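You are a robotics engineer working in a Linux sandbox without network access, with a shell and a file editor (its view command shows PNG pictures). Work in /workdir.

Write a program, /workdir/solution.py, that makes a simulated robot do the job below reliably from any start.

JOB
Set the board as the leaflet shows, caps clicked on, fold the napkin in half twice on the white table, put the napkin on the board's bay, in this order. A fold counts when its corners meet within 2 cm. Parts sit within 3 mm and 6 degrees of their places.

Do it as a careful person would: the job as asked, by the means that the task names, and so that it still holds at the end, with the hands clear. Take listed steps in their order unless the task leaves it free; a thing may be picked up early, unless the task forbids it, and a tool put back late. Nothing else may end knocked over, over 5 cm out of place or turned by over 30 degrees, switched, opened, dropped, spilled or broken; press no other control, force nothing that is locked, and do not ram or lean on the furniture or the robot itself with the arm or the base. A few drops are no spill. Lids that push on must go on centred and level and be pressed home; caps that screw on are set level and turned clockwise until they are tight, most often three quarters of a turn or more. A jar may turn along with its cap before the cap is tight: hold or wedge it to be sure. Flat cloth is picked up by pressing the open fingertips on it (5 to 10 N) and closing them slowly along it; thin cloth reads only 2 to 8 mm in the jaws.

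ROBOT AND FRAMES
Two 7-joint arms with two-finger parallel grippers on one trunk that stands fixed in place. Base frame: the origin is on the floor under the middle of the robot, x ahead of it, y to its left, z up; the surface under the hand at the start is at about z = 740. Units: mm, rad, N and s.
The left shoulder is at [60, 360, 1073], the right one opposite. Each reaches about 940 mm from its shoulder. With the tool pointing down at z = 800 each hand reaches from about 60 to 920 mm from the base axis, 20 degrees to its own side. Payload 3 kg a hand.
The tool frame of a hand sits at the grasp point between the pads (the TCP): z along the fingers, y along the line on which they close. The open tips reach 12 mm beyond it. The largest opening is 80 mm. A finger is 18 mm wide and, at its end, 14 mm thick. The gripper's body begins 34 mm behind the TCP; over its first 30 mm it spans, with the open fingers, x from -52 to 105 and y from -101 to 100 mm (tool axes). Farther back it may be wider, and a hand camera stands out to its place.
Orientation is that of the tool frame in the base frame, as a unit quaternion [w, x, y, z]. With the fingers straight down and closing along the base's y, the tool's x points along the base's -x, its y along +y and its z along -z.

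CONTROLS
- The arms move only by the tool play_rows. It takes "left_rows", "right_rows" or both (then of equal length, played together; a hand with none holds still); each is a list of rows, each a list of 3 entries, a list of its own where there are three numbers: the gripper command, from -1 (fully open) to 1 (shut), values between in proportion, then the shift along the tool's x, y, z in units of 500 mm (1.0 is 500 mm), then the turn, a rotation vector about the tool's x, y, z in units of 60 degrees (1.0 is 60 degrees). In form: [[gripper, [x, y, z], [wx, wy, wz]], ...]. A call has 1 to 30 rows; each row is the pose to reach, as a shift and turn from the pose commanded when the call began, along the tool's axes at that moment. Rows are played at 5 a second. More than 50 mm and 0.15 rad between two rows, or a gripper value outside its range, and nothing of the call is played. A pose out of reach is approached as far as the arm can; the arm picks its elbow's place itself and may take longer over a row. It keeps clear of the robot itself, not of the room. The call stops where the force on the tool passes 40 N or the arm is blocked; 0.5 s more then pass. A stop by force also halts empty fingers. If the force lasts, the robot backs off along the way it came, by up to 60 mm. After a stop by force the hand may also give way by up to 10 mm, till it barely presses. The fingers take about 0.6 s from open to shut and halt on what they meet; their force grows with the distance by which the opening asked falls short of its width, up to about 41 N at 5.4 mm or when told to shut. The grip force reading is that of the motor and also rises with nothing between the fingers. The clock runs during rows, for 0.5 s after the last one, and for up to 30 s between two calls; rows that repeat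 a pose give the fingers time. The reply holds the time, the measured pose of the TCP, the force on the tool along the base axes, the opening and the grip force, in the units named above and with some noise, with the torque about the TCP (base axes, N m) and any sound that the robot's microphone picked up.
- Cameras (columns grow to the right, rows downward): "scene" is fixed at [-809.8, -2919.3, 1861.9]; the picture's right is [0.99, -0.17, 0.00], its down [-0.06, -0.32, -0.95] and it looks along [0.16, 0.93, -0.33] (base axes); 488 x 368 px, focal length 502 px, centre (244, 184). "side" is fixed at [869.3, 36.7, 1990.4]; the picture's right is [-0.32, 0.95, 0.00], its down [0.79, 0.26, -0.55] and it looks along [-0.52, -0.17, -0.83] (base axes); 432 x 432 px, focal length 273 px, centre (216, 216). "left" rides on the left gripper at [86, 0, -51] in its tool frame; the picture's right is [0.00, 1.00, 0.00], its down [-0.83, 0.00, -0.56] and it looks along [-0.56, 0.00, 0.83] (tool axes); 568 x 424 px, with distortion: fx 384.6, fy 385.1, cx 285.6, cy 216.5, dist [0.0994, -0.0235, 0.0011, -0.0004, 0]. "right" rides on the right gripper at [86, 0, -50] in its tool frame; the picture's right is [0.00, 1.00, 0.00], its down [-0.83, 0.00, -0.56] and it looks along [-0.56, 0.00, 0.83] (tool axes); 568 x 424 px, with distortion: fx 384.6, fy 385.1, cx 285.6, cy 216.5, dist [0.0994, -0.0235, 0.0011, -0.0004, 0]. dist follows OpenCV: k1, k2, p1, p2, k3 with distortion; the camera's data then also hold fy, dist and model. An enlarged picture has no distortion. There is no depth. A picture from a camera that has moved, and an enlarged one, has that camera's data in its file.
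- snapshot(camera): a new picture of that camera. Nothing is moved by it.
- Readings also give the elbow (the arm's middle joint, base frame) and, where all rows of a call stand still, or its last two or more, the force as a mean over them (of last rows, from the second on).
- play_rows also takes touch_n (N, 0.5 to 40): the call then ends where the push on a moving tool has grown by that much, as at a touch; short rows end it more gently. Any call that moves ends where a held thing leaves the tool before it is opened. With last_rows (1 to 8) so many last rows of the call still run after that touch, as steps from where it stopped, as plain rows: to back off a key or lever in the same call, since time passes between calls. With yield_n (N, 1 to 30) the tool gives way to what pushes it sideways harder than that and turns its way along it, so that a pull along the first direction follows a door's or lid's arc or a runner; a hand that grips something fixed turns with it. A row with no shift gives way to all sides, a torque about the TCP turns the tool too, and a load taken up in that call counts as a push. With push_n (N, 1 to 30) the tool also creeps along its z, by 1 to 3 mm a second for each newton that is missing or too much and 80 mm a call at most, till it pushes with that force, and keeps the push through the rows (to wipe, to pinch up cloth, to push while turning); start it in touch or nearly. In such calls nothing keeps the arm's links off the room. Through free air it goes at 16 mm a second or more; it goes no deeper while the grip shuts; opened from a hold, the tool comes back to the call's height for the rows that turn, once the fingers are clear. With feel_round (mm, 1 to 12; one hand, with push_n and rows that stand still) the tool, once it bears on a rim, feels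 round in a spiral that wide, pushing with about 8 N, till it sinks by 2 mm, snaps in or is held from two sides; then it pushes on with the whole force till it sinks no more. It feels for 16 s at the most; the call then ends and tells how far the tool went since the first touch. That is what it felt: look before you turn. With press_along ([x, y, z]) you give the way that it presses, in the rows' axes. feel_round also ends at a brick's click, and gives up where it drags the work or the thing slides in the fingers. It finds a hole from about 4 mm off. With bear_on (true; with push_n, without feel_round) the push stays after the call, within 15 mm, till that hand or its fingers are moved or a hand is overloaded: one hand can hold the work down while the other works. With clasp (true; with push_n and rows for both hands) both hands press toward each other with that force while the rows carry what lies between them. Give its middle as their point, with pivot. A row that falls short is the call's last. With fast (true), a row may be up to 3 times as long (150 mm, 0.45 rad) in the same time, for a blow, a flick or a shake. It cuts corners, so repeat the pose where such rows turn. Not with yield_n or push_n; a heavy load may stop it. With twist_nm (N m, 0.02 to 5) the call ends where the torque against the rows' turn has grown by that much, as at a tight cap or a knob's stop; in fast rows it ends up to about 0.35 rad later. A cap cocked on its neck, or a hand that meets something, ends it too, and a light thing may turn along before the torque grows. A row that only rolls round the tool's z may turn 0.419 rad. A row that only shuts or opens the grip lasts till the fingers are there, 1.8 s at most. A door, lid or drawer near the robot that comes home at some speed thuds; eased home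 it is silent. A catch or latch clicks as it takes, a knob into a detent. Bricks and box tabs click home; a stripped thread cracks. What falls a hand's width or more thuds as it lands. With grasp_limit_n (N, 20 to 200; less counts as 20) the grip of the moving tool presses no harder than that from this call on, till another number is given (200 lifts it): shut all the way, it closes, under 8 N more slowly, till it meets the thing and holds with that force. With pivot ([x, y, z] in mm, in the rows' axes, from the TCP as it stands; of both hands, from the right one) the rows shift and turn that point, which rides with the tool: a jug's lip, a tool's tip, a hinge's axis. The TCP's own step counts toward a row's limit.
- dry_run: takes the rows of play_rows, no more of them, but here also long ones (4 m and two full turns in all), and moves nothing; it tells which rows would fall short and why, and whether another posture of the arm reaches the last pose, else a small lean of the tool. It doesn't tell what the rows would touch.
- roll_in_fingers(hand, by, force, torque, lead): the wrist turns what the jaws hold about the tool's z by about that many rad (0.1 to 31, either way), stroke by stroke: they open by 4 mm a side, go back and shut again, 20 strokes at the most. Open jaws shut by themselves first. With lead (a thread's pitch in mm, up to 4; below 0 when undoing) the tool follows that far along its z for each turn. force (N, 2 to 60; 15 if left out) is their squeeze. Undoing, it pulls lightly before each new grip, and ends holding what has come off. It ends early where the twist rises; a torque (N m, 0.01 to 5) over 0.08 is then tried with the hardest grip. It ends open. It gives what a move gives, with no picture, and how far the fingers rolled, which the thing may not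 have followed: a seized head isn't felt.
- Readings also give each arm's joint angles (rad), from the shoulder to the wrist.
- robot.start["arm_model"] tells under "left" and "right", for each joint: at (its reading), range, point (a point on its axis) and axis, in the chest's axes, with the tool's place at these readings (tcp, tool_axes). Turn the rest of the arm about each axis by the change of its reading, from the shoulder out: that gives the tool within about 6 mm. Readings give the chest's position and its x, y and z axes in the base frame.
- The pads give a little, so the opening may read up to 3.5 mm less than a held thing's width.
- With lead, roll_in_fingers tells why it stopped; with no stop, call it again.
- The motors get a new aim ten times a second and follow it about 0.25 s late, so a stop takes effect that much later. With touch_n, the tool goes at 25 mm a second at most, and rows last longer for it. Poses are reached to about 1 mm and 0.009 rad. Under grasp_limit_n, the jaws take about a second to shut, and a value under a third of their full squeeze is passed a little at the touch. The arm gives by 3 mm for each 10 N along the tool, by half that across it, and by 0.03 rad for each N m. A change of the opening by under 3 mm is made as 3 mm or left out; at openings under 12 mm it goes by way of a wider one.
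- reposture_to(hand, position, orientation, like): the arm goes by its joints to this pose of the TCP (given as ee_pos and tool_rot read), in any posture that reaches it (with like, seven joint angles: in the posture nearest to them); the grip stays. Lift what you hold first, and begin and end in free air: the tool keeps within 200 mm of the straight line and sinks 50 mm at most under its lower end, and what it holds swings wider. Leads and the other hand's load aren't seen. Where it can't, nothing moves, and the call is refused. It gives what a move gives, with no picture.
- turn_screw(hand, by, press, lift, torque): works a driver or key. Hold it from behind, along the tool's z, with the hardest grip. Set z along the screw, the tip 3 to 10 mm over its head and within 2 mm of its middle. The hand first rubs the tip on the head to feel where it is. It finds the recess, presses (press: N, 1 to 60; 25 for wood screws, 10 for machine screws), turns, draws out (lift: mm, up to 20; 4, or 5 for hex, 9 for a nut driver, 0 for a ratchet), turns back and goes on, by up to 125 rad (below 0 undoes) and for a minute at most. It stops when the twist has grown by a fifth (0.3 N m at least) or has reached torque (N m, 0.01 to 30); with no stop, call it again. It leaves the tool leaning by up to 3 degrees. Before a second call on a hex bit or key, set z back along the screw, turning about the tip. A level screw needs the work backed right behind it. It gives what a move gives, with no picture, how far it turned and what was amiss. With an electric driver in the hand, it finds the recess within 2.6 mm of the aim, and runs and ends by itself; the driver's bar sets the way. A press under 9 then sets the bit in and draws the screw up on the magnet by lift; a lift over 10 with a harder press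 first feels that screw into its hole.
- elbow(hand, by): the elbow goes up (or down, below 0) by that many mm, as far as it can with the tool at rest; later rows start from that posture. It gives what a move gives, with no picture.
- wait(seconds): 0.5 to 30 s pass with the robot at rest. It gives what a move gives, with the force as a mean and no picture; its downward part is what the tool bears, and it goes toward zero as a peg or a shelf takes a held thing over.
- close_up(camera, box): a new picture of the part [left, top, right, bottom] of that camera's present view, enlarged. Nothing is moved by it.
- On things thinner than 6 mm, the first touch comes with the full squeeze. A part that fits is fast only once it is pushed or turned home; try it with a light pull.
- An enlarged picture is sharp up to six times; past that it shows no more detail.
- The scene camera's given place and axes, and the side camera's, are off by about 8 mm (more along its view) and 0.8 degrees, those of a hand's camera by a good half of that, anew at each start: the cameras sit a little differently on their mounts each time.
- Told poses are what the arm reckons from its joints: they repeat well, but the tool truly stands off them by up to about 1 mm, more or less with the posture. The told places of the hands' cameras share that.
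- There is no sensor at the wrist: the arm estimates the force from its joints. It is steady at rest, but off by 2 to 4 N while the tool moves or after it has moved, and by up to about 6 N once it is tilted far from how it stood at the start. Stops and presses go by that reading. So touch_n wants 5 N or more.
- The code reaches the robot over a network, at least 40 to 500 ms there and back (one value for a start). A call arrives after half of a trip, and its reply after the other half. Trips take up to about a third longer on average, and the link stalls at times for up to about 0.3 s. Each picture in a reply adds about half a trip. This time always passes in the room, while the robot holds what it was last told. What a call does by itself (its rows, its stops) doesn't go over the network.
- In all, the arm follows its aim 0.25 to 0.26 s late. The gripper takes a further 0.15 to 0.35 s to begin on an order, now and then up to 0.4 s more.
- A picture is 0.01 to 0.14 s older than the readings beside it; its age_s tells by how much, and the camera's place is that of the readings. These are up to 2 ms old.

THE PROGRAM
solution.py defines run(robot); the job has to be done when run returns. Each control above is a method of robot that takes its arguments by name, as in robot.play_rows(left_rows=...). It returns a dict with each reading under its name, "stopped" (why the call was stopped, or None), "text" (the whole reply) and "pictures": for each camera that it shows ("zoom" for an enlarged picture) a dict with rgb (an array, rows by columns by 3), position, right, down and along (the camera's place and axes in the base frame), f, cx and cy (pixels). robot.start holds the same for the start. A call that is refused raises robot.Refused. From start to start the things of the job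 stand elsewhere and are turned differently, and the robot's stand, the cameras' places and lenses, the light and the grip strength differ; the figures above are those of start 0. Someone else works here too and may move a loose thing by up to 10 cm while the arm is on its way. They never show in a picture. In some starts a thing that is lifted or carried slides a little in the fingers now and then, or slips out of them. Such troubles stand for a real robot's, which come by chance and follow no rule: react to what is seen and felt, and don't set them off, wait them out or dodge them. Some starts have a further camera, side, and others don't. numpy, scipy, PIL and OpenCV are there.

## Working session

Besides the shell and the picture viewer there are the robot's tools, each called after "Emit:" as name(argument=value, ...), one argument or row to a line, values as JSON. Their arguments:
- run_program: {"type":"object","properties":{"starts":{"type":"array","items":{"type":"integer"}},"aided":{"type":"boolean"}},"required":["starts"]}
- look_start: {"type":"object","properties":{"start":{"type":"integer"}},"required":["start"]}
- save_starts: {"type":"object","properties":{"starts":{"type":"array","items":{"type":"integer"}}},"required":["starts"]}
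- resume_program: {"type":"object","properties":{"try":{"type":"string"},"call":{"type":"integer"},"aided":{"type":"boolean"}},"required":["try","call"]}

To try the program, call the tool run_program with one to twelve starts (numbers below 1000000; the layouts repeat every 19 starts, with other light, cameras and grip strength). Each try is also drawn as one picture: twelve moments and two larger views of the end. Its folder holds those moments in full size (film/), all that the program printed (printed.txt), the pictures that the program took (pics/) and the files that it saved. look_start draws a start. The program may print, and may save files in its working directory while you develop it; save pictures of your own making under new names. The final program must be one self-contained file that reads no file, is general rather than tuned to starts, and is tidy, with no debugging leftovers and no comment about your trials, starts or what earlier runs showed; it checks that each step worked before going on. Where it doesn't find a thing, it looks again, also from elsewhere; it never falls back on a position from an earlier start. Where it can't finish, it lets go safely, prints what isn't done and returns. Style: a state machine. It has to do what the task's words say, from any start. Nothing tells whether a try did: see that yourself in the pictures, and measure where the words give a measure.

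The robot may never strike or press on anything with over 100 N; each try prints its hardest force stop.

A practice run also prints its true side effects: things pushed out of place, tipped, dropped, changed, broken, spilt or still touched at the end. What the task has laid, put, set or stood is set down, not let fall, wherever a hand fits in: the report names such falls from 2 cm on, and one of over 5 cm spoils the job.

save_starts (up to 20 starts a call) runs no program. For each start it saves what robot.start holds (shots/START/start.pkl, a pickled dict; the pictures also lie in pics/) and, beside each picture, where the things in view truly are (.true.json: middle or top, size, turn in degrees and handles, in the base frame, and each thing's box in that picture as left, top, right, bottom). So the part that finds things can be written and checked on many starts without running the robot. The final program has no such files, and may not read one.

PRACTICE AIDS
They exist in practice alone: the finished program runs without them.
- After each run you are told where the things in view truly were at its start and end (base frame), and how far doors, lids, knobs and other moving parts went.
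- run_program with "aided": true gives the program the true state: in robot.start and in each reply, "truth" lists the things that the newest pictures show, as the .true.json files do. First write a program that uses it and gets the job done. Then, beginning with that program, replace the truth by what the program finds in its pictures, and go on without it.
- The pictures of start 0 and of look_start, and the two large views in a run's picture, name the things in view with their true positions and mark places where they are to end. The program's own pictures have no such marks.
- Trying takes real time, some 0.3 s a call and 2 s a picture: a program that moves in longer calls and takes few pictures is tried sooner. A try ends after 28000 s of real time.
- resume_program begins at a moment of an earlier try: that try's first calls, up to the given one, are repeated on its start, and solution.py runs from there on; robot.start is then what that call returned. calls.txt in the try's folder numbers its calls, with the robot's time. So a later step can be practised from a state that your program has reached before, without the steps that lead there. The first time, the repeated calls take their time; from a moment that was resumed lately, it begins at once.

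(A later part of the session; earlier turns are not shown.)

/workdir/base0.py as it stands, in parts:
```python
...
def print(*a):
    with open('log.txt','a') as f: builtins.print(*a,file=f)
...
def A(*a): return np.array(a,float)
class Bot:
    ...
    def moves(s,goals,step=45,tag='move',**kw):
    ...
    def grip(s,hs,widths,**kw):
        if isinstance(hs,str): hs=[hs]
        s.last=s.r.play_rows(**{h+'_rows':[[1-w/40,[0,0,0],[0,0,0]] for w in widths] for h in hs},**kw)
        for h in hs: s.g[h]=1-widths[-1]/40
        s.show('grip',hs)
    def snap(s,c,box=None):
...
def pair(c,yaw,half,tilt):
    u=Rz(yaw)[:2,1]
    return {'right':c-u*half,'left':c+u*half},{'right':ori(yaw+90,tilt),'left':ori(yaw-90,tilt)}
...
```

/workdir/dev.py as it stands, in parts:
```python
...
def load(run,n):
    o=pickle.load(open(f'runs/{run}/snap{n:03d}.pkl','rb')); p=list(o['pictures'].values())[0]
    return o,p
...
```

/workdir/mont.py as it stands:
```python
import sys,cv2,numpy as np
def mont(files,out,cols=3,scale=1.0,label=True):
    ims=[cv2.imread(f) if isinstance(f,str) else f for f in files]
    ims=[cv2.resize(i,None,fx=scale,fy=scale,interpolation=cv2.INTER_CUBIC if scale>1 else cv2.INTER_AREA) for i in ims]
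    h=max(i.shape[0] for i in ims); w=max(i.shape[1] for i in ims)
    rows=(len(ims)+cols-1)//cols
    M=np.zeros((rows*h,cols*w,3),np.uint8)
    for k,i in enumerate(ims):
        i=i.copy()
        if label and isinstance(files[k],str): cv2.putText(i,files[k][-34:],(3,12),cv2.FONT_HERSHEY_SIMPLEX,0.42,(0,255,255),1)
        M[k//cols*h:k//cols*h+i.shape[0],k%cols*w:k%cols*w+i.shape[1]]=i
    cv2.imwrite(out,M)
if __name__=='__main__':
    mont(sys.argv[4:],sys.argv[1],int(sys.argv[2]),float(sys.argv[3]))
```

Emit:
resume_program(
  try="runs/008_start25",
  call=15,
  aided=true,
)

```text
start 25: the program ran to its end; ended at 72 s after 19 calls; force stops 0; side effects: none; picture: runs/010_start25/film.png
truly, at the start (base frame, mm): small martini glass middle [814.0, 233.0, 796.0], turned 113.0 degrees; copper cup middle [731.0, -47.0, 761.0], turned 79.0 degrees; olive dish middle [473.0, -387.0, 753.0], turned 62.0 degrees; vermouth atomiser middle [561.0, -405.0, 778.0], turned 94.0 degrees; small carafe middle [713.0, -374.0, 784.0], turned -126.0 degrees; carafe stopper middle [737.0, 184.0, 752.0], turned 158.0 degrees; atomiser cap middle [798.0, 13.0, 752.0], turned -44.0 degrees; napkin middle [521.0, 95.0, 740.0], its own corners [[396.0, 239.0, 741.0], [377.0, -20.0, 742.0], [639.0, -42.0, 741.0], [658.0, 217.0, 741.0]], 100% lying open; white table top [725.0, 360.0, 740.0], turned 90.0 degrees; board's bay top [500.0, -210.0, 753.0], turned -90.0 degrees; small holder middle [710.0, 54.0, 746.0], turned -90.0 degrees; martini board middle [565.0, -210.0, 751.0], turned -90.0 degrees; lemon bitters bottle middle [575.0, -545.0, 792.0], turned 12.0 degrees; plum bitters bottle middle [657.0, -545.0, 792.0], turned 12.0 degrees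; orange dasher middle [514.0, -570.0, 772.0], turned 90.0 degrees; orange bitters bottle middle [740.0, -545.0, 792.0], turned 0.0 degrees
truly, at the end (base frame, mm): small martini glass middle [814.0, 233.0, 796.0], turned 113.0 degrees; copper cup middle [731.0, -47.0, 761.0], turned 79.0 degrees; olive dish middle [473.0, -387.0, 753.0], turned 62.0 degrees; vermouth atomiser middle [561.0, -405.0, 778.0], turned 94.0 degrees; small carafe middle [713.0, -374.0, 784.0], turned -126.0 degrees; carafe stopper middle [737.0, 184.0, 752.0], turned 158.0 degrees; atomiser cap middle [798.0, 13.0, 752.0], turned -44.0 degrees; napkin middle [548.0, 91.0, 747.0], its own corners [[587.0, 14.0, 741.0], [596.0, 15.0, 742.0], [619.0, 49.0, 741.0], [597.0, 63.0, 741.0]], 28% lying open; white table top [725.0, 360.0, 740.0], turned 90.0 degrees; board's bay top [500.0, -210.0, 753.0], turned -90.0 degrees; small holder middle [710.0, 54.0, 746.0], turned -90.0 degrees; martini board middle [565.0, -210.0, 751.0], turned -90.0 degrees; lemon bitters bottle middle [575.0, -545.0, 792.0], turned 12.0 degrees; plum bitters bottle middle [657.0, -545.0, 792.0], turned 12.0 degrees; orange bitters bottle middle [740.0, -545.0, 792.0], turned 0.0 degrees
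/workdir/runs/010_start25
```

```bash
cd /workdir && cat runs/010_start25/log.txt | cut -c1-320; ls runs/010_start25/pics; cd runs/010_start25/pics; python3 /workdir/mont.py /workdir/v/a.png 3 1 $(ls *.png | grep -v 000_ | tail -6)
```

```text
   snap 1 left [[395, 20, 742], [654, 22, 743], [655, 32, 741], [396, 28, 741]] 755.0 0.54
move t=43.5 real=6 None right p=[525.4, -42.0, 851.1] F=[-0.1, 0.7, -1.6] w=49.9 gf=0.2 left p=[522.9, 217.3, 850.7] F=[1.3, -0.2, -1.0] w=49.7 gf=0.0
move t=44.7 real=8 None right p=[525.3, 39.4, 799.8] F=[-0.2, -0.1, -0.2] w=49.9 gf=0.0 left p=[524.7, 137.2, 799.5] F=[3.1, -1.4, -0.4] w=49.7 gf=0.0
move t=45.9 real=11 None right p=[526.0, 39.8, 760.9] F=[-0.1, 0.6, -1.2] w=49.9 gf=0.1 left p=[524.5, 138.0, 761.1] F=[2.7, -1.4, -1.2] w=49.7 gf=0.0
move t=47.1 real=17 None right p=[525.6, 39.3, 755.2] F=[-0.2, -0.1, -0.1] w=49.9 gf=0.1 left p=[524.3, 137.9, 755.3] F=[1.1, -2.0, -0.4] w=49.7 gf=0.0
grip t=48.5 real=24 None right p=[526.3, 40.8, 754.9] F=[-1.9, -2.4, 12.0] w=50.1 gf=0.6 left p=[525.0, 137.0, 754.7] F=[-0.5, 0.5, 13.3] w=49.7 gf=0.8
grip t=54.5 real=53 None right p=[526.5, 41.6, 754.9] F=[-0.2, -1.2, 13.1] w=4.8 gf=4.3 left p=[525.2, 135.3, 754.8] F=[-0.1, 0.1, 14.0] w=3.5 gf=7.2
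   snap 2 right [[418, 21, 741], [634, 24, 742], [645, 41, 741], [417, 29, 741]] 763.0 0.43
   snap 3 left [[418, 21, 741], [634, 24, 742], [645, 41, 741], [417, 29, 741]] 763.0 0.43
path t=57.8 real=73 None right p=[524.6, 38.4, 870.7] F=[0.2, 0.4, -4.2] w=2.1 gf=33.2 left p=[523.3, 139.1, 872.4] F=[0.8, -1.9, -1.9] w=3.0 gf=6.3
   snap 4 scene [[501, 34, 746], [525, 35, 748], [542, 53, 741], [495, 53, 741]] 879.0 0.1
   snap 5 scene [[501, 34, 746], [526, 35, 748], [542, 54, 741], [495, 53, 741]] 879.0 0.1
path t=60.4 real=90 None right p=[623.1, 39.1, 880.9] F=[-0.9, -0.3, 1.1] w=2.1 gf=33.2 left p=[623.7, 136.9, 879.7] F=[1.1, -0.8, -1.2] w=3.0 gf=6.2
path t=64.7 real=111 None right p=[479.8, 40.3, 761.6] F=[1.4, 0.7, -1.5] w=2.1 gf=32.8 left p=[480.2, 138.4, 763.7] F=[1.1, -0.8, 3.3] w=3.5 gf=7.5
   snap 6 left [[586, 25, 741], [593, 32, 742], [609, 71, 741], [587, 76, 741]] 771.0 0.25
grip t=67.1 real=123 None right p=[479.9, 40.3, 761.8] F=[1.3, 0.5, -1.9] w=80.0 gf=0.0 left p=[479.7, 138.3, 762.2] F=[0.8, -0.5, 0.8] w=80.0 gf=0.1
path t=68.6 real=127 None right p=[480.3, 39.1, 849.6] F=[0.3, 0.5, -0.2] w=80.0 gf=0.1 left p=[479.9, 138.3, 849.0] F=[2.5, -0.7, 0.1] w=80.0 gf=0.0
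move t=71.6 real=130 None left p=[535.0, 88.4, 961.5] F=[0.8, -0.6, -0.8] w=80.0 gf=0.2 right p=[478.4, -311.8, 1001.1] F=[0.7, -0.4, -1.7] w=80.0 gf=0.0
   snap 7 left [[587, 14, 741], [596, 15, 742], [619, 49, 741], [597, 63, 741]] 772.0 0.28
022_left.json
022_left.png
023_left.json
023_left.png
032_right.json
032_right.png
033_left.json
033_left.png
035_scene.json
035_scene.png
036_zoom.json
036_zoom.png
040_left.json
040_left.png
045_left.json
045_left.png
```

View /workdir/v/a.png

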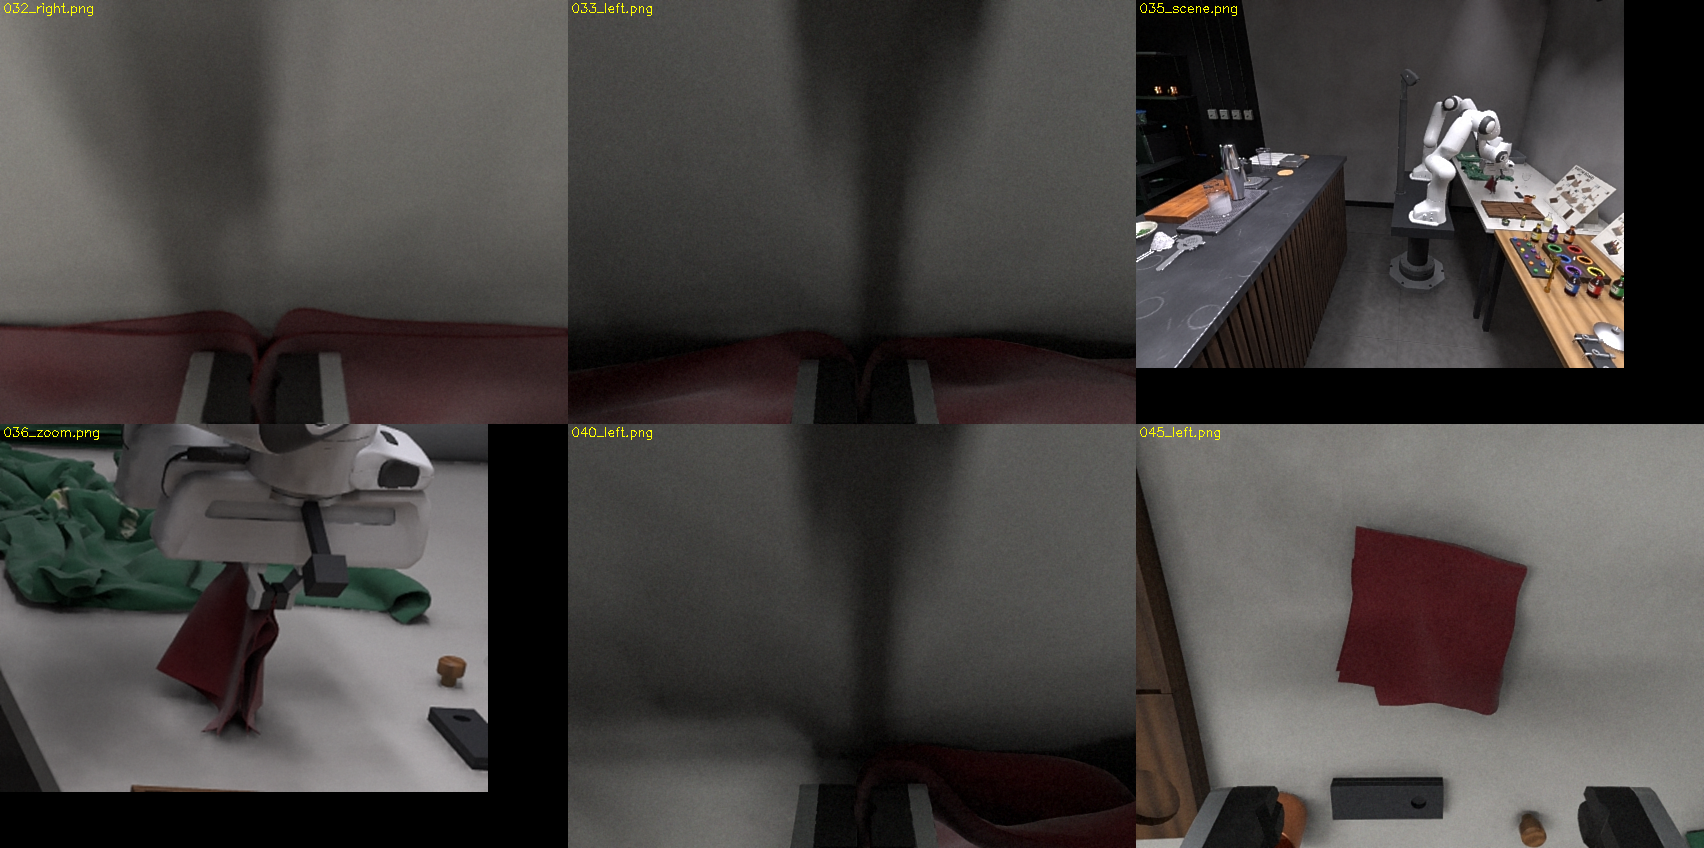

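```bash
cd /workdir && for r in 006_start25 007_start25 008_start25 008_start44 008_start63; do echo == $r; grep -A3 -E '^grip' runs/$r/log.txt | grep -E '^(grip|path|move)|>' | sed -E 's/real=[0-9]+ //; s/p=\[[0-9.-]+, [0-9.-]+, /z=/g' | cut -c1-200 | head -40; done; sed -n '/^def run/,$p' runs/007_start25/solution.py
```

```text
== 006_start25
grip t=6.9 None right z=753.4] F=[-1.9, -0.1, 8.5] w=60.0 gf=0.3 left z=753.6] F=[1.6, 0.3, 9.7] w=60.0 gf=0.1
grip t=12.0 None right z=753.3] F=[-0.7, -0.3, 10.5] w=2.1 gf=33.2 left z=753.4] F=[1.0, -2.5, 11.8] w=2.1 gf=22.4
move t=15.0 None right z=873.3] F=[1.0, 0.5, -3.7] w=2.1 gf=33.0 left z=874.2] F=[1.1, -1.6, -2.4] w=2.1 gf=22.3
grip t=24.0 None right z=758.1] F=[1.4, 1.4, -0.3] w=80.0 gf=0.1 left z=758.0] F=[2.6, -1.7, 0.8] w=80.0 gf=0.1
move t=25.5 None right z=827.5] F=[1.7, 0.5, -1.5] w=80.0 gf=0.1 left z=827.6] F=[3.0, -0.3, -0.9] w=80.0 gf=0.1
move t=28.5 None left z=959.9] F=[1.4, 0.5, -1.3] w=80.0 gf=0.0 right z=999.5] F=[2.2, 2.0, -1.2] w=80.0 gf=0.1
grip t=33.7 None left z=753.8] F=[0.4, 1.7, 9.5] w=69.9 gf=0.1
grip t=38.7 None left z=753.9] F=[1.4, -2.8, 8.0] w=7.6 gf=18.9
move t=41.6 None left z=868.0] F=[1.2, -0.6, -3.2] w=7.1 gf=17.7
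grip t=55.4 None left z=760.7] F=[1.9, -2.7, 0.0] w=80.0 gf=0.1
move t=56.8 None left z=831.1] F=[1.4, -2.3, -2.6] w=80.0 gf=0.1
move t=58.1 None left z=960.4] F=[1.2, -1.6, -0.2] w=80.0 gf=0.1 right z=999.3] F=[1.8, 0.6, -2.2] w=80.0 gf=0.1
grip t=63.1 None left z=754.1] F=[-0.4, 0.1, 8.8] w=55.0 gf=0.0
grip t=71.9 None left z=754.6] F=[1.4, -0.2, 7.0] w=6.7 gf=4.3
move t=75.0 None left z=876.0] F=[1.8, -1.4, -1.4] w=2.5 gf=32.7
== 007_start25
grip t=48.0 None right z=755.2] F=[-1.7, -0.7, 8.8] w=49.9 gf=0.1
grip t=51.2 None right z=755.1] F=[-0.1, -0.6, 9.4] w=6.9 gf=18.7
grip t=52.2 None right z=755.1] F=[0.1, -0.5, 9.0] w=6.9 gf=18.3
grip t=54.9 None right z=755.2] F=[1.5, 1.4, 5.2] w=53.8 gf=0.0
move t=56.2 None right z=786.4] F=[0.6, -0.5, -2.1] w=54.3 gf=0.1
grip t=60.4 None right z=755.3] F=[-2.7, -3.8, 14.9] w=50.4 gf=0.3
grip t=63.9 None right z=755.3] F=[1.9, -0.8, 14.4] w=3.7 gf=32.3
grip t=64.9 None right z=755.3] F=[2.0, -0.7, 14.4] w=3.7 gf=33.0
grip t=67.6 None right z=755.3] F=[1.2, 1.0, 5.3] w=53.6 gf=0.0
move t=68.9 None right z=785.5] F=[1.5, 0.4, -1.1] w=54.1 gf=0.1
grip t=72.8 None right z=755.1] F=[-2.2, -1.5, 12.4] w=58.0 gf=0.0
grip t=81.1 None right z=755.2] F=[0.1, -1.0, 12.0] w=4.6 gf=5.1
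grip t=82.1 None right z=755.2] F=[0.2, -1.0, 12.1] w=4.6 gf=5.3
grip t=84.4 None right z=755.3] F=[0.3, -0.1, 5.3] w=61.4 gf=0.1
move t=85.6 None right z=787.2] F=[0.7, 0.5, -2.0] w=62.1 gf=0.1
grip t=90.1 None right z=754.9] F=[-3.9, -2.4, 21.8] w=45.1 gf=0.1
grip t=97.9 None right z=755.2] F=[-0.5, -3.4, 22.2] w=3.9 gf=6.0
grip t=99.0 None right z=755.2] F=[-0.4, -3.4, 22.3] w=3.9 gf=6.5
grip t=100.9 None right z=755.2] F=[1.7, 1.7, 4.5] w=48.3 gf=0.1
move t=102.1 None right z=784.8] F=[1.1, 0.5, -2.5] w=49.0 gf=0.1
grip t=106.6 None right z=755.2] F=[-0.2, -1.8, 5.4] w=55.9 gf=0.1
grip t=110.2 None right z=755.5] F=[1.8, -1.6, 7.2] w=10.6 gf=30.6
grip t=111.3 None right z=755.5] F=[1.7, -1.5, 7.1] w=10.6 gf=30.1
grip t=118.5 None right z=755.2] F=[1.7, 1.1, 5.2] w=60.0 gf=0.0
move t=119.8 None right z=785.7] F=[2.2, 1.0, -2.4] w=60.5 gf=0.0
== 008_start25
grip t=8.5 None right z=753.4] F=[-0.8, 0.3, 9.3] w=52.0 gf=0.0 left z=753.3] F=[-0.5, -0.1, 11.5] w=52.2 gf=1.0
grip t=15.8 None right z=753.3] F=[0.2, 1.0, 10.0] w=4.4 gf=4.0 left z=753.2] F=[-0.5, 1.5, 17.0] w=2.1 gf=32.9
path t=19.1 None right z=873.0] F=[0.8, 2.6, -1.8] w=2.1 gf=32.8 left z=874.1] F=[2.3, -2.0, -2.1] w=2.1 gf=33.0
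grip t=30.4 None right z=758.2] F=[0.0, 0.5, -0.9] w=80.0 gf=0.1 left z=758.8] F=[0.7, -3.0, -0.2] w=79.6 gf=0.0
path t=31.9 None right z=850.2] F=[0.7, 0.9, -2.3] w=80.0 gf=0.0 left z=849.5] F=[2.1, 0.4, -2.4] w=79.6 gf=0.0
path t=35.3 None right z=899.8] F=[-0.8, 0.6, -1.0] w=80.0 gf=0.0 left z=900.2] F=[-0.5, -1.4, -1.5] w=79.6 gf=0.0
move t=39.1 None left z=960.2] F=[1.4, -1.6, -1.1] w=79.6 gf=0.2 right z=999.1] F=[0.1, 0.5, -1.9] w=80.0 gf=0.0
grip t=47.4 None right z=804.4] F=[0.3, 0.9, -0.3] w=49.9 gf=0.0 left z=809.9] F=[1.5, -1.2, 0.6] w=49.7 gf=0.0
grip t=49.9 None right z=785.7] F=[0.5, 0.8, 0.1] w=0.0 gf=25.7 left z=792.8] F=[0.7, -1.8, 0.5] w=0.0 gf=25.6
== 008_start44
grip t=7.1 None right z=753.7] F=[-1.5, 1.4, 9.4] w=52.0 gf=0.3 left z=753.7] F=[3.6, 2.6, 8.1] w=52.0 gf=0.1
grip t=12.9 None right z=753.7] F=[0.2, 0.3, 9.7] w=1.9 gf=42.2 left z=753.9] F=[2.6, 3.0, 9.7] w=2.2 gf=7.6
path t=16.1 None right z=873.9] F=[0.5, 1.4, 1.2] w=1.9 gf=41.4 left z=874.5] F=[0.1, -0.1, -0.4] w=2.2 gf=7.6
grip t=27.2 None right z=757.4] F=[-0.5, -0.4, 2.5] w=80.0 gf=0.0 left z=758.3] F=[1.0, 0.3, 0.8] w=79.6 gf=0.2
path t=28.7 None right z=849.5] F=[-0.1, -0.1, 1.4] w=80.0 gf=0.0 left z=850.2] F=[1.3, -0.6, -0.8] w=79.6 gf=0.1
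path t=32.1 None right z=900.4] F=[0.2, 0.4, 0.2] w=80.0 gf=0.2 left z=900.4] F=[0.1, 0.6, -0.1] w=79.6 gf=0.0
move t=35.1 None left z=959.5] F=[0.3, 0.3, -0.7] w=79.6 gf=0.1 right z=999.7] F=[0.1, 0.5, 0.2] w=80.0 gf=0.1
grip t=42.8 None right z=808.9] F=[-1.3, -0.6, 1.2] w=49.9 gf=0.1 left z=809.2] F=[-0.3, -1.0, 0.6] w=49.6 gf=0.0
grip t=44.5 None right z=801.6] F=[-1.1, -0.5, 1.0] w=0.0 gf=32.4 left z=800.8] F=[0.6, 0.6, 1.0] w=0.0 gf=32.3
== 008_start63
grip t=7.3 None right z=753.3] F=[-0.5, -0.8, 13.5] w=56.1 gf=0.7 left z=753.4] F=[-2.9, 0.7, 13.6] w=56.1 gf=0.6
grip t=13.3 None right z=753.4] F=[1.7, -1.2, 14.5] w=2.2 gf=10.8 left z=753.2] F=[-1.5, -2.0, 14.4] w=2.4 gf=8.8
path t=17.0 None right z=869.9] F=[1.8, 4.0, 0.9] w=2.2 gf=10.6 left z=870.7] F=[-0.6, -3.4, -2.3] w=2.2 gf=8.2
grip t=28.2 None right z=758.2] F=[2.7, 1.3, -1.1] w=79.9 gf=0.1 left z=757.7] F=[-0.3, -0.2, -1.9] w=79.9 gf=0.2
path t=29.7 None right z=850.0] F=[2.7, 0.5, 0.0] w=79.9 gf=0.0 left z=850.1] F=[-0.3, -0.1, -1.3] w=79.9 gf=0.1
path t=33.3 None right z=899.8] F=[2.0, 1.1, 0.6] w=79.9 gf=0.0 left z=900.2] F=[-1.3, -0.1, -0.3] w=79.9 gf=0.0
move t=36.7 None left z=959.5] F=[0.1, 0.8, 0.6] w=79.9 gf=0.0 right z=999.8] F=[1.1, 1.3, -0.4] w=79.9 gf=0.1
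grip t=44.9 None right z=822.2] F=[3.5, -1.0, 2.4] w=50.0 gf=0.1 left z=826.1] F=[-1.8, -0.2, 0.3] w=50.0 gf=0.0
grip t=46.8 None right z=815.2] F=[1.0, -2.2, 0.8] w=0.0 gf=23.2 left z=808.8] F=[-1.1, -1.1, 0.0] w=0.0 gf=23.9
def run(robot):
    b=Bot(robot)
    b.snap('left')
    a,c=A(587,-35),A(602,224)
    ey=(c-a)/np.linalg.norm(c-a); ex=A(ey[1],-ey[0]); yaw=np.degrees(np.arctan2(ex[1],ex[0]))
    b.move('left',[450,420,1000],ori(0))
    h='right'
    b.move(h,[560,0,900],ori(90)); b.move(h,[560,50,880],ori(180+yaw))
    R=ori(180+yaw,-12)
    for s,ins,w,f in[(130,14,50,9),(130,14,50,16),(70,14,58,12),(190,14,45,22),(130,14,56,6)]:
        g=a+ey*s-ex*ins
        print('TRIAL',s,ins,w,f)
        b.move(h,[*g,775],R,w)
        b.move(h,[*g,755],R,w,step=8)
        b.grip(h,[w]*4,push_n=f)
        b.snap(h)
        b.grip(h,list(np.linspace(w,12,7))+[0],push_n=f)
        b.grip(h,[0,0])
        b.snap(h)
        b.grip(h,[14,26,38,w+4],push_n=5)
        b.move(h,[*g,790],R,step=12)
        b.snap(h)
```

```bash
cd /workdir && cat base0.py > solution.py && cat >> solution.py <<'EOF'
def run(robot):
  try:
    b=Bot(robot)
    H=['right','left']
    b.snap('left')
    C=np.array(b.truth['napkin']['own_corners'])[:,:2]
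    m=C.mean(0)+A(0,63)
    far=C[np.argsort(C[:,0])[2:]].mean(0); near=C[np.argsort(C[:,0])[:2]].mean(0)
    yaw=np.degrees(np.arctan2(*(far-near)[::-1]))
    w,f,ins,tilt=50,14,14,6
    half=63-ins
    G,R=pair(m,yaw,half+80,tilt); b.moves({h:([*G[h],850],R[h],w) for h in H})
    G,R=pair(m,yaw,half,tilt)
    b.moves({h:([*G[h],790],R[h],w) for h in H})
    for k in range(4):
        print('TRIAL',k)
        b.moves({h:([*G[h],761],R[h],w) for h in H},step=20)
        b.moves({h:([*G[h],754],R[h],w) for h in H},step=3)
        b.grip(H,[w]*3,push_n=f)
        if k<2: b.grip(H,[0,0],push_n=f,grasp_limit_n=40 if k==0 else 200)
        elif k==2: b.grip(H,[0,0],push_n=f,grasp_limit_n=20)
        else: b.grip(H,[12,12],push_n=f,grasp_limit_n=200)
        print(' limit 200'); b.grip(H,[0,0],grasp_limit_n=200)
        print(' 0.5,0'); b.grip(H,[0.5,0,0])
        print(' 3.2,0'); b.grip(H,[3.2,0,0])
        print(' 7,0'); b.grip(H,[7,0,0])
        for h in H: b.snap(h)
        b.grip(H,[14,26,38,w+4],push_n=5)
        b.moves({h:([*G[h],775],R[h],w) for h in H},step=12)
        b.snap('right')
  except Exception as e:
    import traceback; print(traceback.format_exc()[-800:])
EOF
```

```text
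(no output)
```

Emit:
resume_program(
  try="runs/008_start25",
  call=15,
  aided=true,
)

```text
start 25: the program ran to its end; ended at 165 s after 55 calls; force stops 0; side effects: none; picture: runs/011_start25/film.png
truly, at the start (base frame, mm): small martini glass middle [814.0, 233.0, 796.0], turned 113.0 degrees; copper cup middle [731.0, -47.0, 761.0], turned 79.0 degrees; olive dish middle [473.0, -387.0, 753.0], turned 62.0 degrees; vermouth atomiser middle [561.0, -405.0, 778.0], turned 94.0 degrees; small carafe middle [713.0, -374.0, 784.0], turned -126.0 degrees; carafe stopper middle [737.0, 184.0, 752.0], turned 158.0 degrees; atomiser cap middle [798.0, 13.0, 752.0], turned -44.0 degrees; napkin middle [521.0, 95.0, 740.0], its own corners [[396.0, 239.0, 741.0], [377.0, -20.0, 742.0], [639.0, -42.0, 741.0], [658.0, 217.0, 741.0]], 100% lying open; white table top [725.0, 360.0, 740.0], turned 90.0 degrees; board's bay top [500.0, -210.0, 753.0], turned -90.0 degrees; small holder middle [710.0, 54.0, 746.0], turned -90.0 degrees; martini board middle [565.0, -210.0, 751.0], turned -90.0 degrees; lemon bitters bottle middle [575.0, -545.0, 792.0], turned 12.0 degrees; plum bitters bottle middle [657.0, -545.0, 792.0], turned 12.0 degrees; orange dasher middle [514.0, -570.0, 772.0], turned 90.0 degrees; orange bitters bottle middle [740.0, -545.0, 792.0], turned 0.0 degrees
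truly, at the end (base frame, mm): small martini glass middle [814.0, 233.0, 796.0], turned 113.0 degrees; copper cup middle [731.0, -47.0, 761.0], turned 79.0 degrees; olive dish middle [473.0, -387.0, 753.0], turned 62.0 degrees; vermouth atomiser middle [561.0, -405.0, 778.0], turned 94.0 degrees; small carafe middle [713.0, -374.0, 784.0], turned -126.0 degrees; napkin middle [507.0, 100.0, 743.0], its own corners [[379.0, 36.0, 742.0], [627.0, 44.0, 742.0], [627.0, 57.0, 741.0], [385.0, 44.0, 741.0]], 46% lying open; board's bay top [500.0, -210.0, 753.0], turned -90.0 degrees; small holder middle [710.0, 54.0, 746.0], turned -90.0 degrees; martini board middle [565.0, -210.0, 751.0], turned -90.0 degrees; green t-shirt middle [554.0, 551.0, 753.0], its own corners (two of the hem, then the upper outer ends) [[749.0, 326.0, 742.0], [749.0, 746.0, 741.0], [429.0, 805.0, 752.0], [444.0, 318.0, 776.0]], the middle of its top edge [417.0, 561.0, 743.0], 45% lying open
```

```bash
cd /workdir && cat runs/011_start25/log.txt | grep -v '^move' | sed -E 's/real=[0-9]+ //; s/p=\[[0-9.-]+, [0-9.-]+, /z=/g' | cut -c1-220
```

```text
   snap 1 left [[395, 20, 742], [654, 22, 743], [655, 32, 741], [396, 28, 741]] 755.0 0.54
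TRIAL 0
grip t=48.3 None right z=754.4] F=[-1.0, -2.8, 12.7] w=49.9 gf=0.2 left z=754.6] F=[-1.0, -0.2, 15.0] w=49.7 gf=0.2
grip t=54.1 None right z=754.3] F=[-1.1, -1.0, 15.2] w=2.5 gf=7.2 left z=754.4] F=[-0.9, -2.1, 14.1] w=7.1 gf=15.3
 limit 200
grip t=55.2 None right z=754.3] F=[-1.0, -1.2, 15.2] w=2.5 gf=6.8 left z=754.4] F=[-0.9, -2.0, 14.5] w=7.1 gf=15.2
 0.5,0
grip t=66.0 None right z=754.3] F=[-1.0, -1.1, 15.2] w=2.5 gf=7.6 left z=754.4] F=[-1.2, -2.1, 14.6] w=7.1 gf=15.0
 3.2,0
grip t=73.3 None right z=755.2] F=[0.7, -0.4, -0.7] w=2.1 gf=32.7 left z=755.4] F=[0.8, -2.7, -0.4] w=6.4 gf=12.5
 7,0
grip t=76.0 None right z=755.4] F=[0.7, -0.4, -1.0] w=2.1 gf=29.4 left z=755.6] F=[0.9, -2.7, 0.7] w=4.1 gf=30.2
   snap 2 right [[415, 16, 742], [642, 28, 742], [655, 45, 741], [409, 28, 741]] 776.0 0.44
   snap 3 left [[415, 16, 742], [642, 28, 742], [655, 45, 741], [409, 28, 741]] 776.0 0.44
grip t=79.7 None right z=754.9] F=[0.4, -1.7, 5.0] w=53.8 gf=0.1 left z=754.5] F=[1.5, -2.4, 3.2] w=53.6 gf=0.1
   snap 4 right [[402, 15, 742], [659, 28, 743], [664, 41, 741], [406, 25, 741]] 759.0 0.5
TRIAL 1
grip t=85.0 None right z=754.4] F=[-2.0, -3.0, 12.9] w=49.0 gf=0.0 left z=754.2] F=[0.4, -0.8, 13.1] w=49.7 gf=1.0
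grip t=90.8 None right z=754.5] F=[0.0, 0.7, 13.4] w=3.9 gf=6.2 left z=754.4] F=[0.6, -2.0, 13.6] w=6.4 gf=12.0
 limit 200
grip t=91.8 None right z=754.5] F=[0.1, 0.8, 13.3] w=3.9 gf=5.6 left z=754.4] F=[0.0, -1.8, 14.5] w=6.4 gf=12.3
 0.5,0
grip t=102.7 None right z=754.5] F=[0.1, 0.7, 13.3] w=3.9 gf=6.0 left z=754.4] F=[0.0, -1.6, 14.5] w=6.4 gf=12.3
 3.2,0
grip t=109.3 None right z=754.9] F=[1.0, 1.0, -1.4] w=2.1 gf=33.1 left z=754.8] F=[1.9, -2.1, 2.6] w=3.9 gf=2.9
 7,0
grip t=112.0 None right z=754.9] F=[1.2, 0.8, -1.4] w=2.1 gf=29.4 left z=754.7] F=[1.9, -2.1, 3.5] w=2.1 gf=29.7
   snap 5 right [[417, 19, 742], [642, 31, 741], [652, 52, 741], [420, 25, 741]] 767.0 0.44
   snap 6 left [[417, 19, 742], [642, 31, 741], [652, 52, 741], [420, 25, 741]] 767.0 0.44
grip t=114.2 None right z=754.4] F=[1.9, -0.4, 6.3] w=53.6 gf=0.1 left z=754.5] F=[3.0, -2.4, 4.6] w=53.6 gf=0.2
   snap 7 right [[385, 30, 742], [635, 37, 742], [635, 54, 741], [389, 37, 741]] 765.0 0.48
TRIAL 2
grip t=119.3 None right z=754.2] F=[0.0, -2.1, 14.2] w=49.9 gf=1.1 left z=754.3] F=[-0.8, 1.7, 15.0] w=49.7 gf=0.3
grip t=123.2 None right z=754.1] F=[-0.7, 2.2, 14.0] w=0.0 gf=22.1 left z=754.5] F=[1.8, -0.6, 14.2] w=3.2 gf=21.0
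 limit 200
grip t=124.7 None right z=754.1] F=[-0.9, 2.0, 14.2] w=0.0 gf=22.4 left z=754.5] F=[1.6, -0.4, 14.1] w=3.0 gf=32.8
 0.5,0
grip t=126.0 None right z=754.1] F=[-0.8, 2.0, 14.2] w=0.0 gf=22.1 left z=754.5] F=[1.7, -0.6, 14.1] w=3.0 gf=32.5
 3.2,0
grip t=134.4 None right z=754.5] F=[1.4, 1.1, 0.6] w=0.0 gf=25.9 left z=754.8] F=[0.9, -1.0, 2.5] w=5.1 gf=4.7
 7,0
grip t=137.1 None right z=754.7] F=[1.6, 0.8, 0.6] w=0.0 gf=18.2 left z=754.8] F=[0.5, -1.2, 2.8] w=3.0 gf=30.6
   snap 8 right [[410, 25, 742], [617, 47, 742], [621, 67, 741], [414, 33, 741]] 766.0 0.39
   snap 9 left [[410, 25, 742], [617, 47, 742], [621, 67, 741], [414, 33, 741]] 766.0 0.39
grip t=139.4 None right z=754.2] F=[3.0, -0.6, 5.5] w=53.4 gf=0.0 left z=754.5] F=[0.0, -0.8, 4.9] w=53.6 gf=0.1
   snap 10 right [[382, 30, 742], [625, 40, 744], [626, 57, 741], [387, 38, 741]] 766.0 0.46
TRIAL 3
grip t=144.6 None right z=754.0] F=[0.5, -2.3, 13.1] w=49.7 gf=1.3 left z=754.3] F=[-0.2, -0.1, 13.5] w=49.7 gf=0.6
grip t=146.6 None right z=754.3] F=[-0.9, -1.8, 15.4] w=12.0 gf=2.3 left z=754.6] F=[-1.9, -2.3, 14.1] w=12.2 gf=4.0
 limit 200
grip t=148.3 None right z=754.3] F=[-0.5, -1.2, 15.0] w=0.0 gf=26.0 left z=754.5] F=[-1.2, -1.7, 15.6] w=8.1 gf=26.5
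 0.5,0
grip t=149.5 None right z=754.3] F=[-0.4, -1.3, 15.1] w=0.0 gf=26.0 left z=754.5] F=[-1.3, -1.6, 15.8] w=8.1 gf=25.9
 3.2,0
grip t=153.7 None right z=754.8] F=[1.2, -0.6, -1.0] w=0.0 gf=25.5 left z=756.7] F=[0.5, -2.6, 1.5] w=6.7 gf=22.2
 7,0
grip t=160.9 None right z=755.0] F=[1.3, -0.5, -1.6] w=0.0 gf=6.0 left z=757.9] F=[0.3, -0.4, 4.8] w=3.0 gf=32.7
   snap 11 right [[403, 33, 741], [619, 49, 742], [620, 63, 741], [404, 44, 741]] 768.0 0.39
   snap 12 left [[403, 33, 741], [619, 49, 742], [620, 63, 741], [404, 44, 741]] 768.0 0.39
grip t=163.2 None right z=754.1] F=[2.7, -1.0, 5.3] w=53.6 gf=0.0 left z=754.7] F=[1.4, -0.7, 5.8] w=53.8 gf=0.0
   snap 13 right [[379, 36, 742], [627, 44, 742], [627, 57, 741], [385, 44, 741]] 761.0 0.46
```

```bash
cd /workdir
cat > lay.py <<'EOF'
import json,glob,numpy as np
def truth(s):
    T={}
    for f in sorted(glob.glob(f'shots/{s}/pics/*.true.json')):
        j=json.load(open(f))
        for t in (j if isinstance(j,list) else j.get('things',j)):
            T[t['name']]=t
    return T
if __name__=='__main__':
  for s in range(19):
    T=truth(s); B=np.array(T['martini board']['centre'][:2]); C=np.array(T['napkin']['own_corners'])[:,:2]; c=C.mean(0)
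    r=c-[0,116]
    rel=lambda n:(np.array(T[n]['centre'][:2])-B).astype(int).tolist() if n in T else None
    print(s,'B',B,'nap',(c-B).round(),'reachR %.0f'%np.hypot(*(r-[60,-360])),'reach bayL %.0f'%np.hypot(*(B+[38,50]-[60,360])),*[f"{n.split()[-1]}{rel(n)}" for n in('small martini glass','copper cup','olive dish','vermouth atomiser','small carafe','carafe stopper','atomiser cap','small holder','leaflet')])
EOF
python3 lay.py
```

```text
0 B [ 515. -160.] nap [-40. 268.] reachR 543 reach bayL 681 glass[160, 382] cup[137, 157] dish[-64, -151] atomiser[-131, -170] carafe[262, -179] stopper[250, 339] cap[206, -30] holder[145, 264] leaflet[412, 24]
1 B [ 565. -110.] nap [-40. 268.] reachR 614 reach bayL 686 glass[144, 388] cup[197, 162] dish[3, -149] atomiser[216, -145] carafe[209, -81] stopper[207, 349] cap[39, 153] holder[145, 264] leafletNone
2 B [ 565. -210.] nap [-61. 322.] reachR 569 reach bayL 752 glass[220, 344] cup[213, 184] dish[142, -204] atomiser[61, -177] carafe[210, -103] stopper[197, 11] cap[67, 139] holderNone leafletNone
3 B [665. -60.] nap [-40. 268.] reachR 723 reach bayL 742 glass[190, 465] cup[170, 163] dish[-33, -153] atomiser[-124, -168] carafe[182, -154] stopper[51, 267] cap[201, -71] holder[145, 264] leafletNone
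4 B [ 615. -110.] nap [-40. 268.] reachR 653 reach bayL 727 glass[179, 490] cup[218, 244] dish[62, -222] atomiser[-175, -194] carafe[-121, -146] stopper[54, 241] cap[2, 224] holder[145, 264] leafletNone
5 B [ 565. -160.] nap [-53. 275.] reachR 577 reach bayL 718 glass[252, 331] cup[204, 159] dish[-18, -173] atomiser[-127, -195] carafe[212, 61] stopper[162, 449] cap[217, 322] holder[152, 284] leafletNone
6 B [ 565. -210.] nap [-48. 308.] reachR 572 reach bayL 752 glass[249, 444] cup[166, 164] dish[-92, -177] atomiser[-4, -195] carafe[149, -164] stopper[172, 394] cap[233, 223] holder[145, 264] leafletNone
7 B [ 465. -210.] nap [-62. 278.] reachR 463 reach bayL 683 glass[251, 380] cup[215, 218] dish[-40, -178] atomiser[91, -165] carafe[168, -173] stopperNone capNone holder[138, 298] leaflet[376, 21]
8 B [ 615. -160.] nap [-40. 268.] reachR 623 reach bayL 757 glass[58, 442] cup[152, 164] dish[275, -171] atomiser[15, -165] carafe[-48, -152] stopper[56, 169] cap[229, 357] holder[145, 264] leafletNone
9 B [ 615. -110.] nap [-40. 268.] reachR 653 reach bayL 727 glass[168, 378] cup[208, 168] dish[167, -158] atomiser[-166, -140] carafe[80, -153] stopper[229, 280] cap[46, 301] holder[145, 264] leafletNone
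10 B [ 615. -160.] nap [-38. 340.] reachR 669 reach bayL 757 glass[162, 425] cup[157, 157] dish[-56, -216] atomiser[164, -154] carafe[88, -183] stopper[205, 215] cap[15, 136] holder[145, 264] leafletNone
11 B [ 515. -160.] nap [-40. 268.] reachR 543 reach bayL 681 glass[118, 459] cup[159, 159] dish[-8, -175] atomiser[132, -144] carafe[227, -200] stopperNone cap[211, -26] holder[145, 264] leafletNone
12 B [565. -10.] nap [-41. 268.] reachR 683 reach bayL 630 glass[247, 390] cup[74, 465] dish[85, -173] atomiser[-78, -169] carafe[217, -101] stopper[46, 312] cap[56, 199] holder[145, 264] leafletNone
13 B [ 565. -210.] nap [-40. 268.] reachR 554 reach bayL 752 glass[186, 440] cup[216, 113] dish[156, -159] atomiser[-92, -184] carafe[82, -170] stopper[233, 220] cap[32, 229] holder[145, 264] leafletNone
14 B [ 565. -110.] nap [-40. 268.] reachR 614 reach bayL 686 glass[237, 389] cup[111, 510] dish[25, -166] atomiser[-52, -189] carafe[166, -163] stopper[178, 164] cap[43, 221] holder[145, 264] leaflet[325, 29]
15 B [ 615. -160.] nap [-40. 268.] reachR 623 reach bayL 757 glass[190, 373] cup[67, 439] dish[16, -155] atomiser[-169, -154] carafe[174, -169] stopper[142, 165] cap[92, 246] holder[145, 264] leafletNone
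16 B [ 465. -160.] nap [-40. 268.] reachR 506 reach bayL 646 glass[231, 359] cup[122, 153] dish[19, -161] atomiser[-157, -196] carafe[153, -173] stopperNone capNone holder[145, 264] leaflet[303, 28]
17 B [ 515. -210.] nap [-58. 278.] reachR 505 reach bayL 717 glass[243, 300] cup[131, 504] dish[-156, -158] atomiser[193, -208] carafe[-82, -152] stopper[126, 381] cap[127, 428] holder[145, 264] leaflet[389, 16]
18 B [615. -60.] nap [-47. 326.] reachR 720 reach bayL 699 glass[143, 432] cup[135, 169] dish[-91, -198] atomiser[215, -165] carafe[69, -151] stopper[52, 131] cap[222, 321] holderNone leafletNone
```

```bash
cd /workdir && for r in 006_start25 006_start44 006_start63 008_start25 008_start44 008_start63; do echo == $r; grep snap runs/$r/log.txt | head -4; done; python3 - <<'EOF'
import pickle,numpy as np
s=pickle.load(open('/workdir/shots/0/start.pkl','rb'))
for h in('left','right'):
    m=s['arm_model'][h]
    print(h,type(m), m.keys() if hasattr(m,'keys') else len(m))
    print(m)
EOF
```

```text
== 006_start25
   snap 1 left [[422, 238, 741], [401, -21, 742], [618, -41, 741], [635, 219, 741]] 757.0 0.86
   snap 2 scene [[509, 231, 748], [507, -29, 746], [516, -28, 745], [527, 227, 752]] 876.0 0.1
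   snap 3 left [[603, 225, 741], [584, -35, 741], [590, -35, 741], [600, 225, 742]] 761.0 0.5
   snap 4 left [[604, 224, 741], [584, -35, 741], [590, -35, 741], [600, 224, 742]] 757.0 0.53
== 006_start44
   snap 1 left [[433, 239, 741], [406, -20, 742], [608, -40, 741], [626, 219, 741]] 763.0 0.81
   snap 2 scene [[511, 250, 774], [466, 1, 741], [509, -30, 756], [548, 217, 750]] 876.0 0.17
   snap 3 left [[582, 243, 741], [560, -5, 741], [569, -43, 744], [606, 212, 741]] 766.0 0.48
   snap 4 left [[587, 240, 741], [560, -5, 741], [570, -45, 746], [610, 209, 741]] 759.0 0.54
== 006_start63
   snap 1 left [[420, 238, 741], [399, -21, 742], [604, -45, 741], [636, 213, 741]] 761.0 0.85
   snap 2 scene [[530, 229, 748], [512, -30, 747], [537, -44, 784], [530, 212, 751]] 880.0 0.11
   snap 3 left [[604, 223, 741], [583, -37, 741], [563, -49, 741], [599, 206, 742]] 764.0 0.48
   snap 4 left [[596, 229, 741], [614, -30, 741], [602, -41, 741], [593, 214, 742]] 756.0 0.53
== 008_start25
   snap 1 right [[421, 239, 741], [399, -21, 742], [616, -41, 741], [636, 218, 741]] 756.0 0.88
   snap 2 left [[421, 239, 741], [399, -21, 742], [616, -41, 741], [636, 218, 741]] 756.0 0.88
   snap 3 left [[395, 20, 742], [654, 22, 743], [655, 32, 741], [396, 28, 741]] 755.0 0.54
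   snap 4 right [[395, 20, 742], [654, 22, 743], [655, 32, 741], [396, 28, 741]] 755.0 0.54
== 008_start44
   snap 1 right [[420, 237, 741], [401, -23, 742], [617, -41, 741], [634, 218, 741]] 756.0 0.87
   snap 2 left [[420, 237, 741], [401, -23, 742], [617, -41, 741], [634, 218, 741]] 756.0 0.87
   snap 3 left [[395, 22, 741], [656, 20, 743], [653, 24, 741], [395, 29, 741]] 754.0 0.53
   snap 4 right [[395, 22, 741], [656, 20, 743], [653, 24, 741], [395, 29, 741]] 754.0 0.53
== 008_start63
   snap 1 right [[423, 238, 741], [403, -21, 742], [617, -41, 741], [636, 218, 741]] 757.0 0.87
   snap 2 left [[423, 238, 741], [403, -21, 742], [617, -41, 741], [636, 218, 741]] 757.0 0.87
   snap 3 left [[396, 22, 741], [657, 22, 743], [652, 27, 741], [396, 30, 741]] 754.0 0.54
   snap 4 right [[396, 22, 741], [657, 22, 743], [652, 27, 741], [396, 30, 741]] 754.0 0.54
left <class 'dict'> dict_keys(['at', 'range', 'point', 'axis', 'slides', 'tcp', 'tool_axes'])
{'at': [0.21747, 0.28449, 0.10681, 1.8305, -0.03578, 1.02748, 0.33999], 'range': [[-2.86234, 2.86234], [-1.72788, 1.72788], [-2.86234, 2.86234], [0.10472, 3.03687], [-2.86234, 2.86234], [-0.57596, 3.12414], [-3.64774, 2.07694]], 'point': [[60.0, 360.0, 0.0], [60.0, 360.0, 0.0], [146.6, 340.9, 303.3], [221.6, 315.3, 280.3], [572.9, 194.8, 152.7], [572.9, 194.8, 152.7], [656.1, 165.6, 45.7]], 'axis': [[0.0, 0.0, -1.0], [0.2158, 0.9764, 0.0], [-0.2741, 0.0606, -0.9598], [0.3145, 0.9488, -0.0299], [-0.808, 0.2841, 0.5162], [0.3322, 0.9432, 0.0008], [-0.0011, -0.0004, 1.0]], 'slides': [False, False, False, False, False, False, False], 'tcp': [656.2, 165.6, -54.3], 'tool_axes': [[-1.0, -0.0014, -0.0011], [-0.0014, 1.0, 0.0004], [0.0011, 0.0004, -1.0]]}
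right <class 'dict'> dict_keys(['at', 'range', 'point', 'axis', 'slides', 'tcp', 'tool_axes'])
{'at': [0.04782, 0.04468, -0.00244, 2.21831, 0.00087, 0.87912, 0.04712], 'range': [[-2.86234, 2.86234], [-1.72788, 1.72788], [-2.86234, 2.86234], [0.10472, 3.03687], [-2.86234, 2.86234], [-0.57596, 3.12414], [-3.64774, 2.07694]], 'point': [[60.0, -360.0, 0.0], [60.0, -360.0, 0.0], [74.1, -359.3, 315.7], [156.4, -355.6, 312.0], [504.3, -339.8, 130.4], [504.3, -339.8, 130.4], [592.2, -335.8, 23.4]], 'axis': [[0.0, 0.0, 1.0], [-0.0478, 0.9989, 0.0], [0.0446, 0.0021, 0.999], [-0.0454, 0.999, -0.0001], [0.769, 0.0349, -0.6383], [-0.0449, 0.999, 0.0005], [-0.0006, 0.0005, -1.0]], 'slides': [False, False, False, False, False, False, False], 'tcp': [592.1, -335.7, -76.6], 'tool_axes': [[-1.0, 0.0023, 0.0006], [0.0023, 1.0, 0.0005], [-0.0006, 0.0005, -1.0]]}
```

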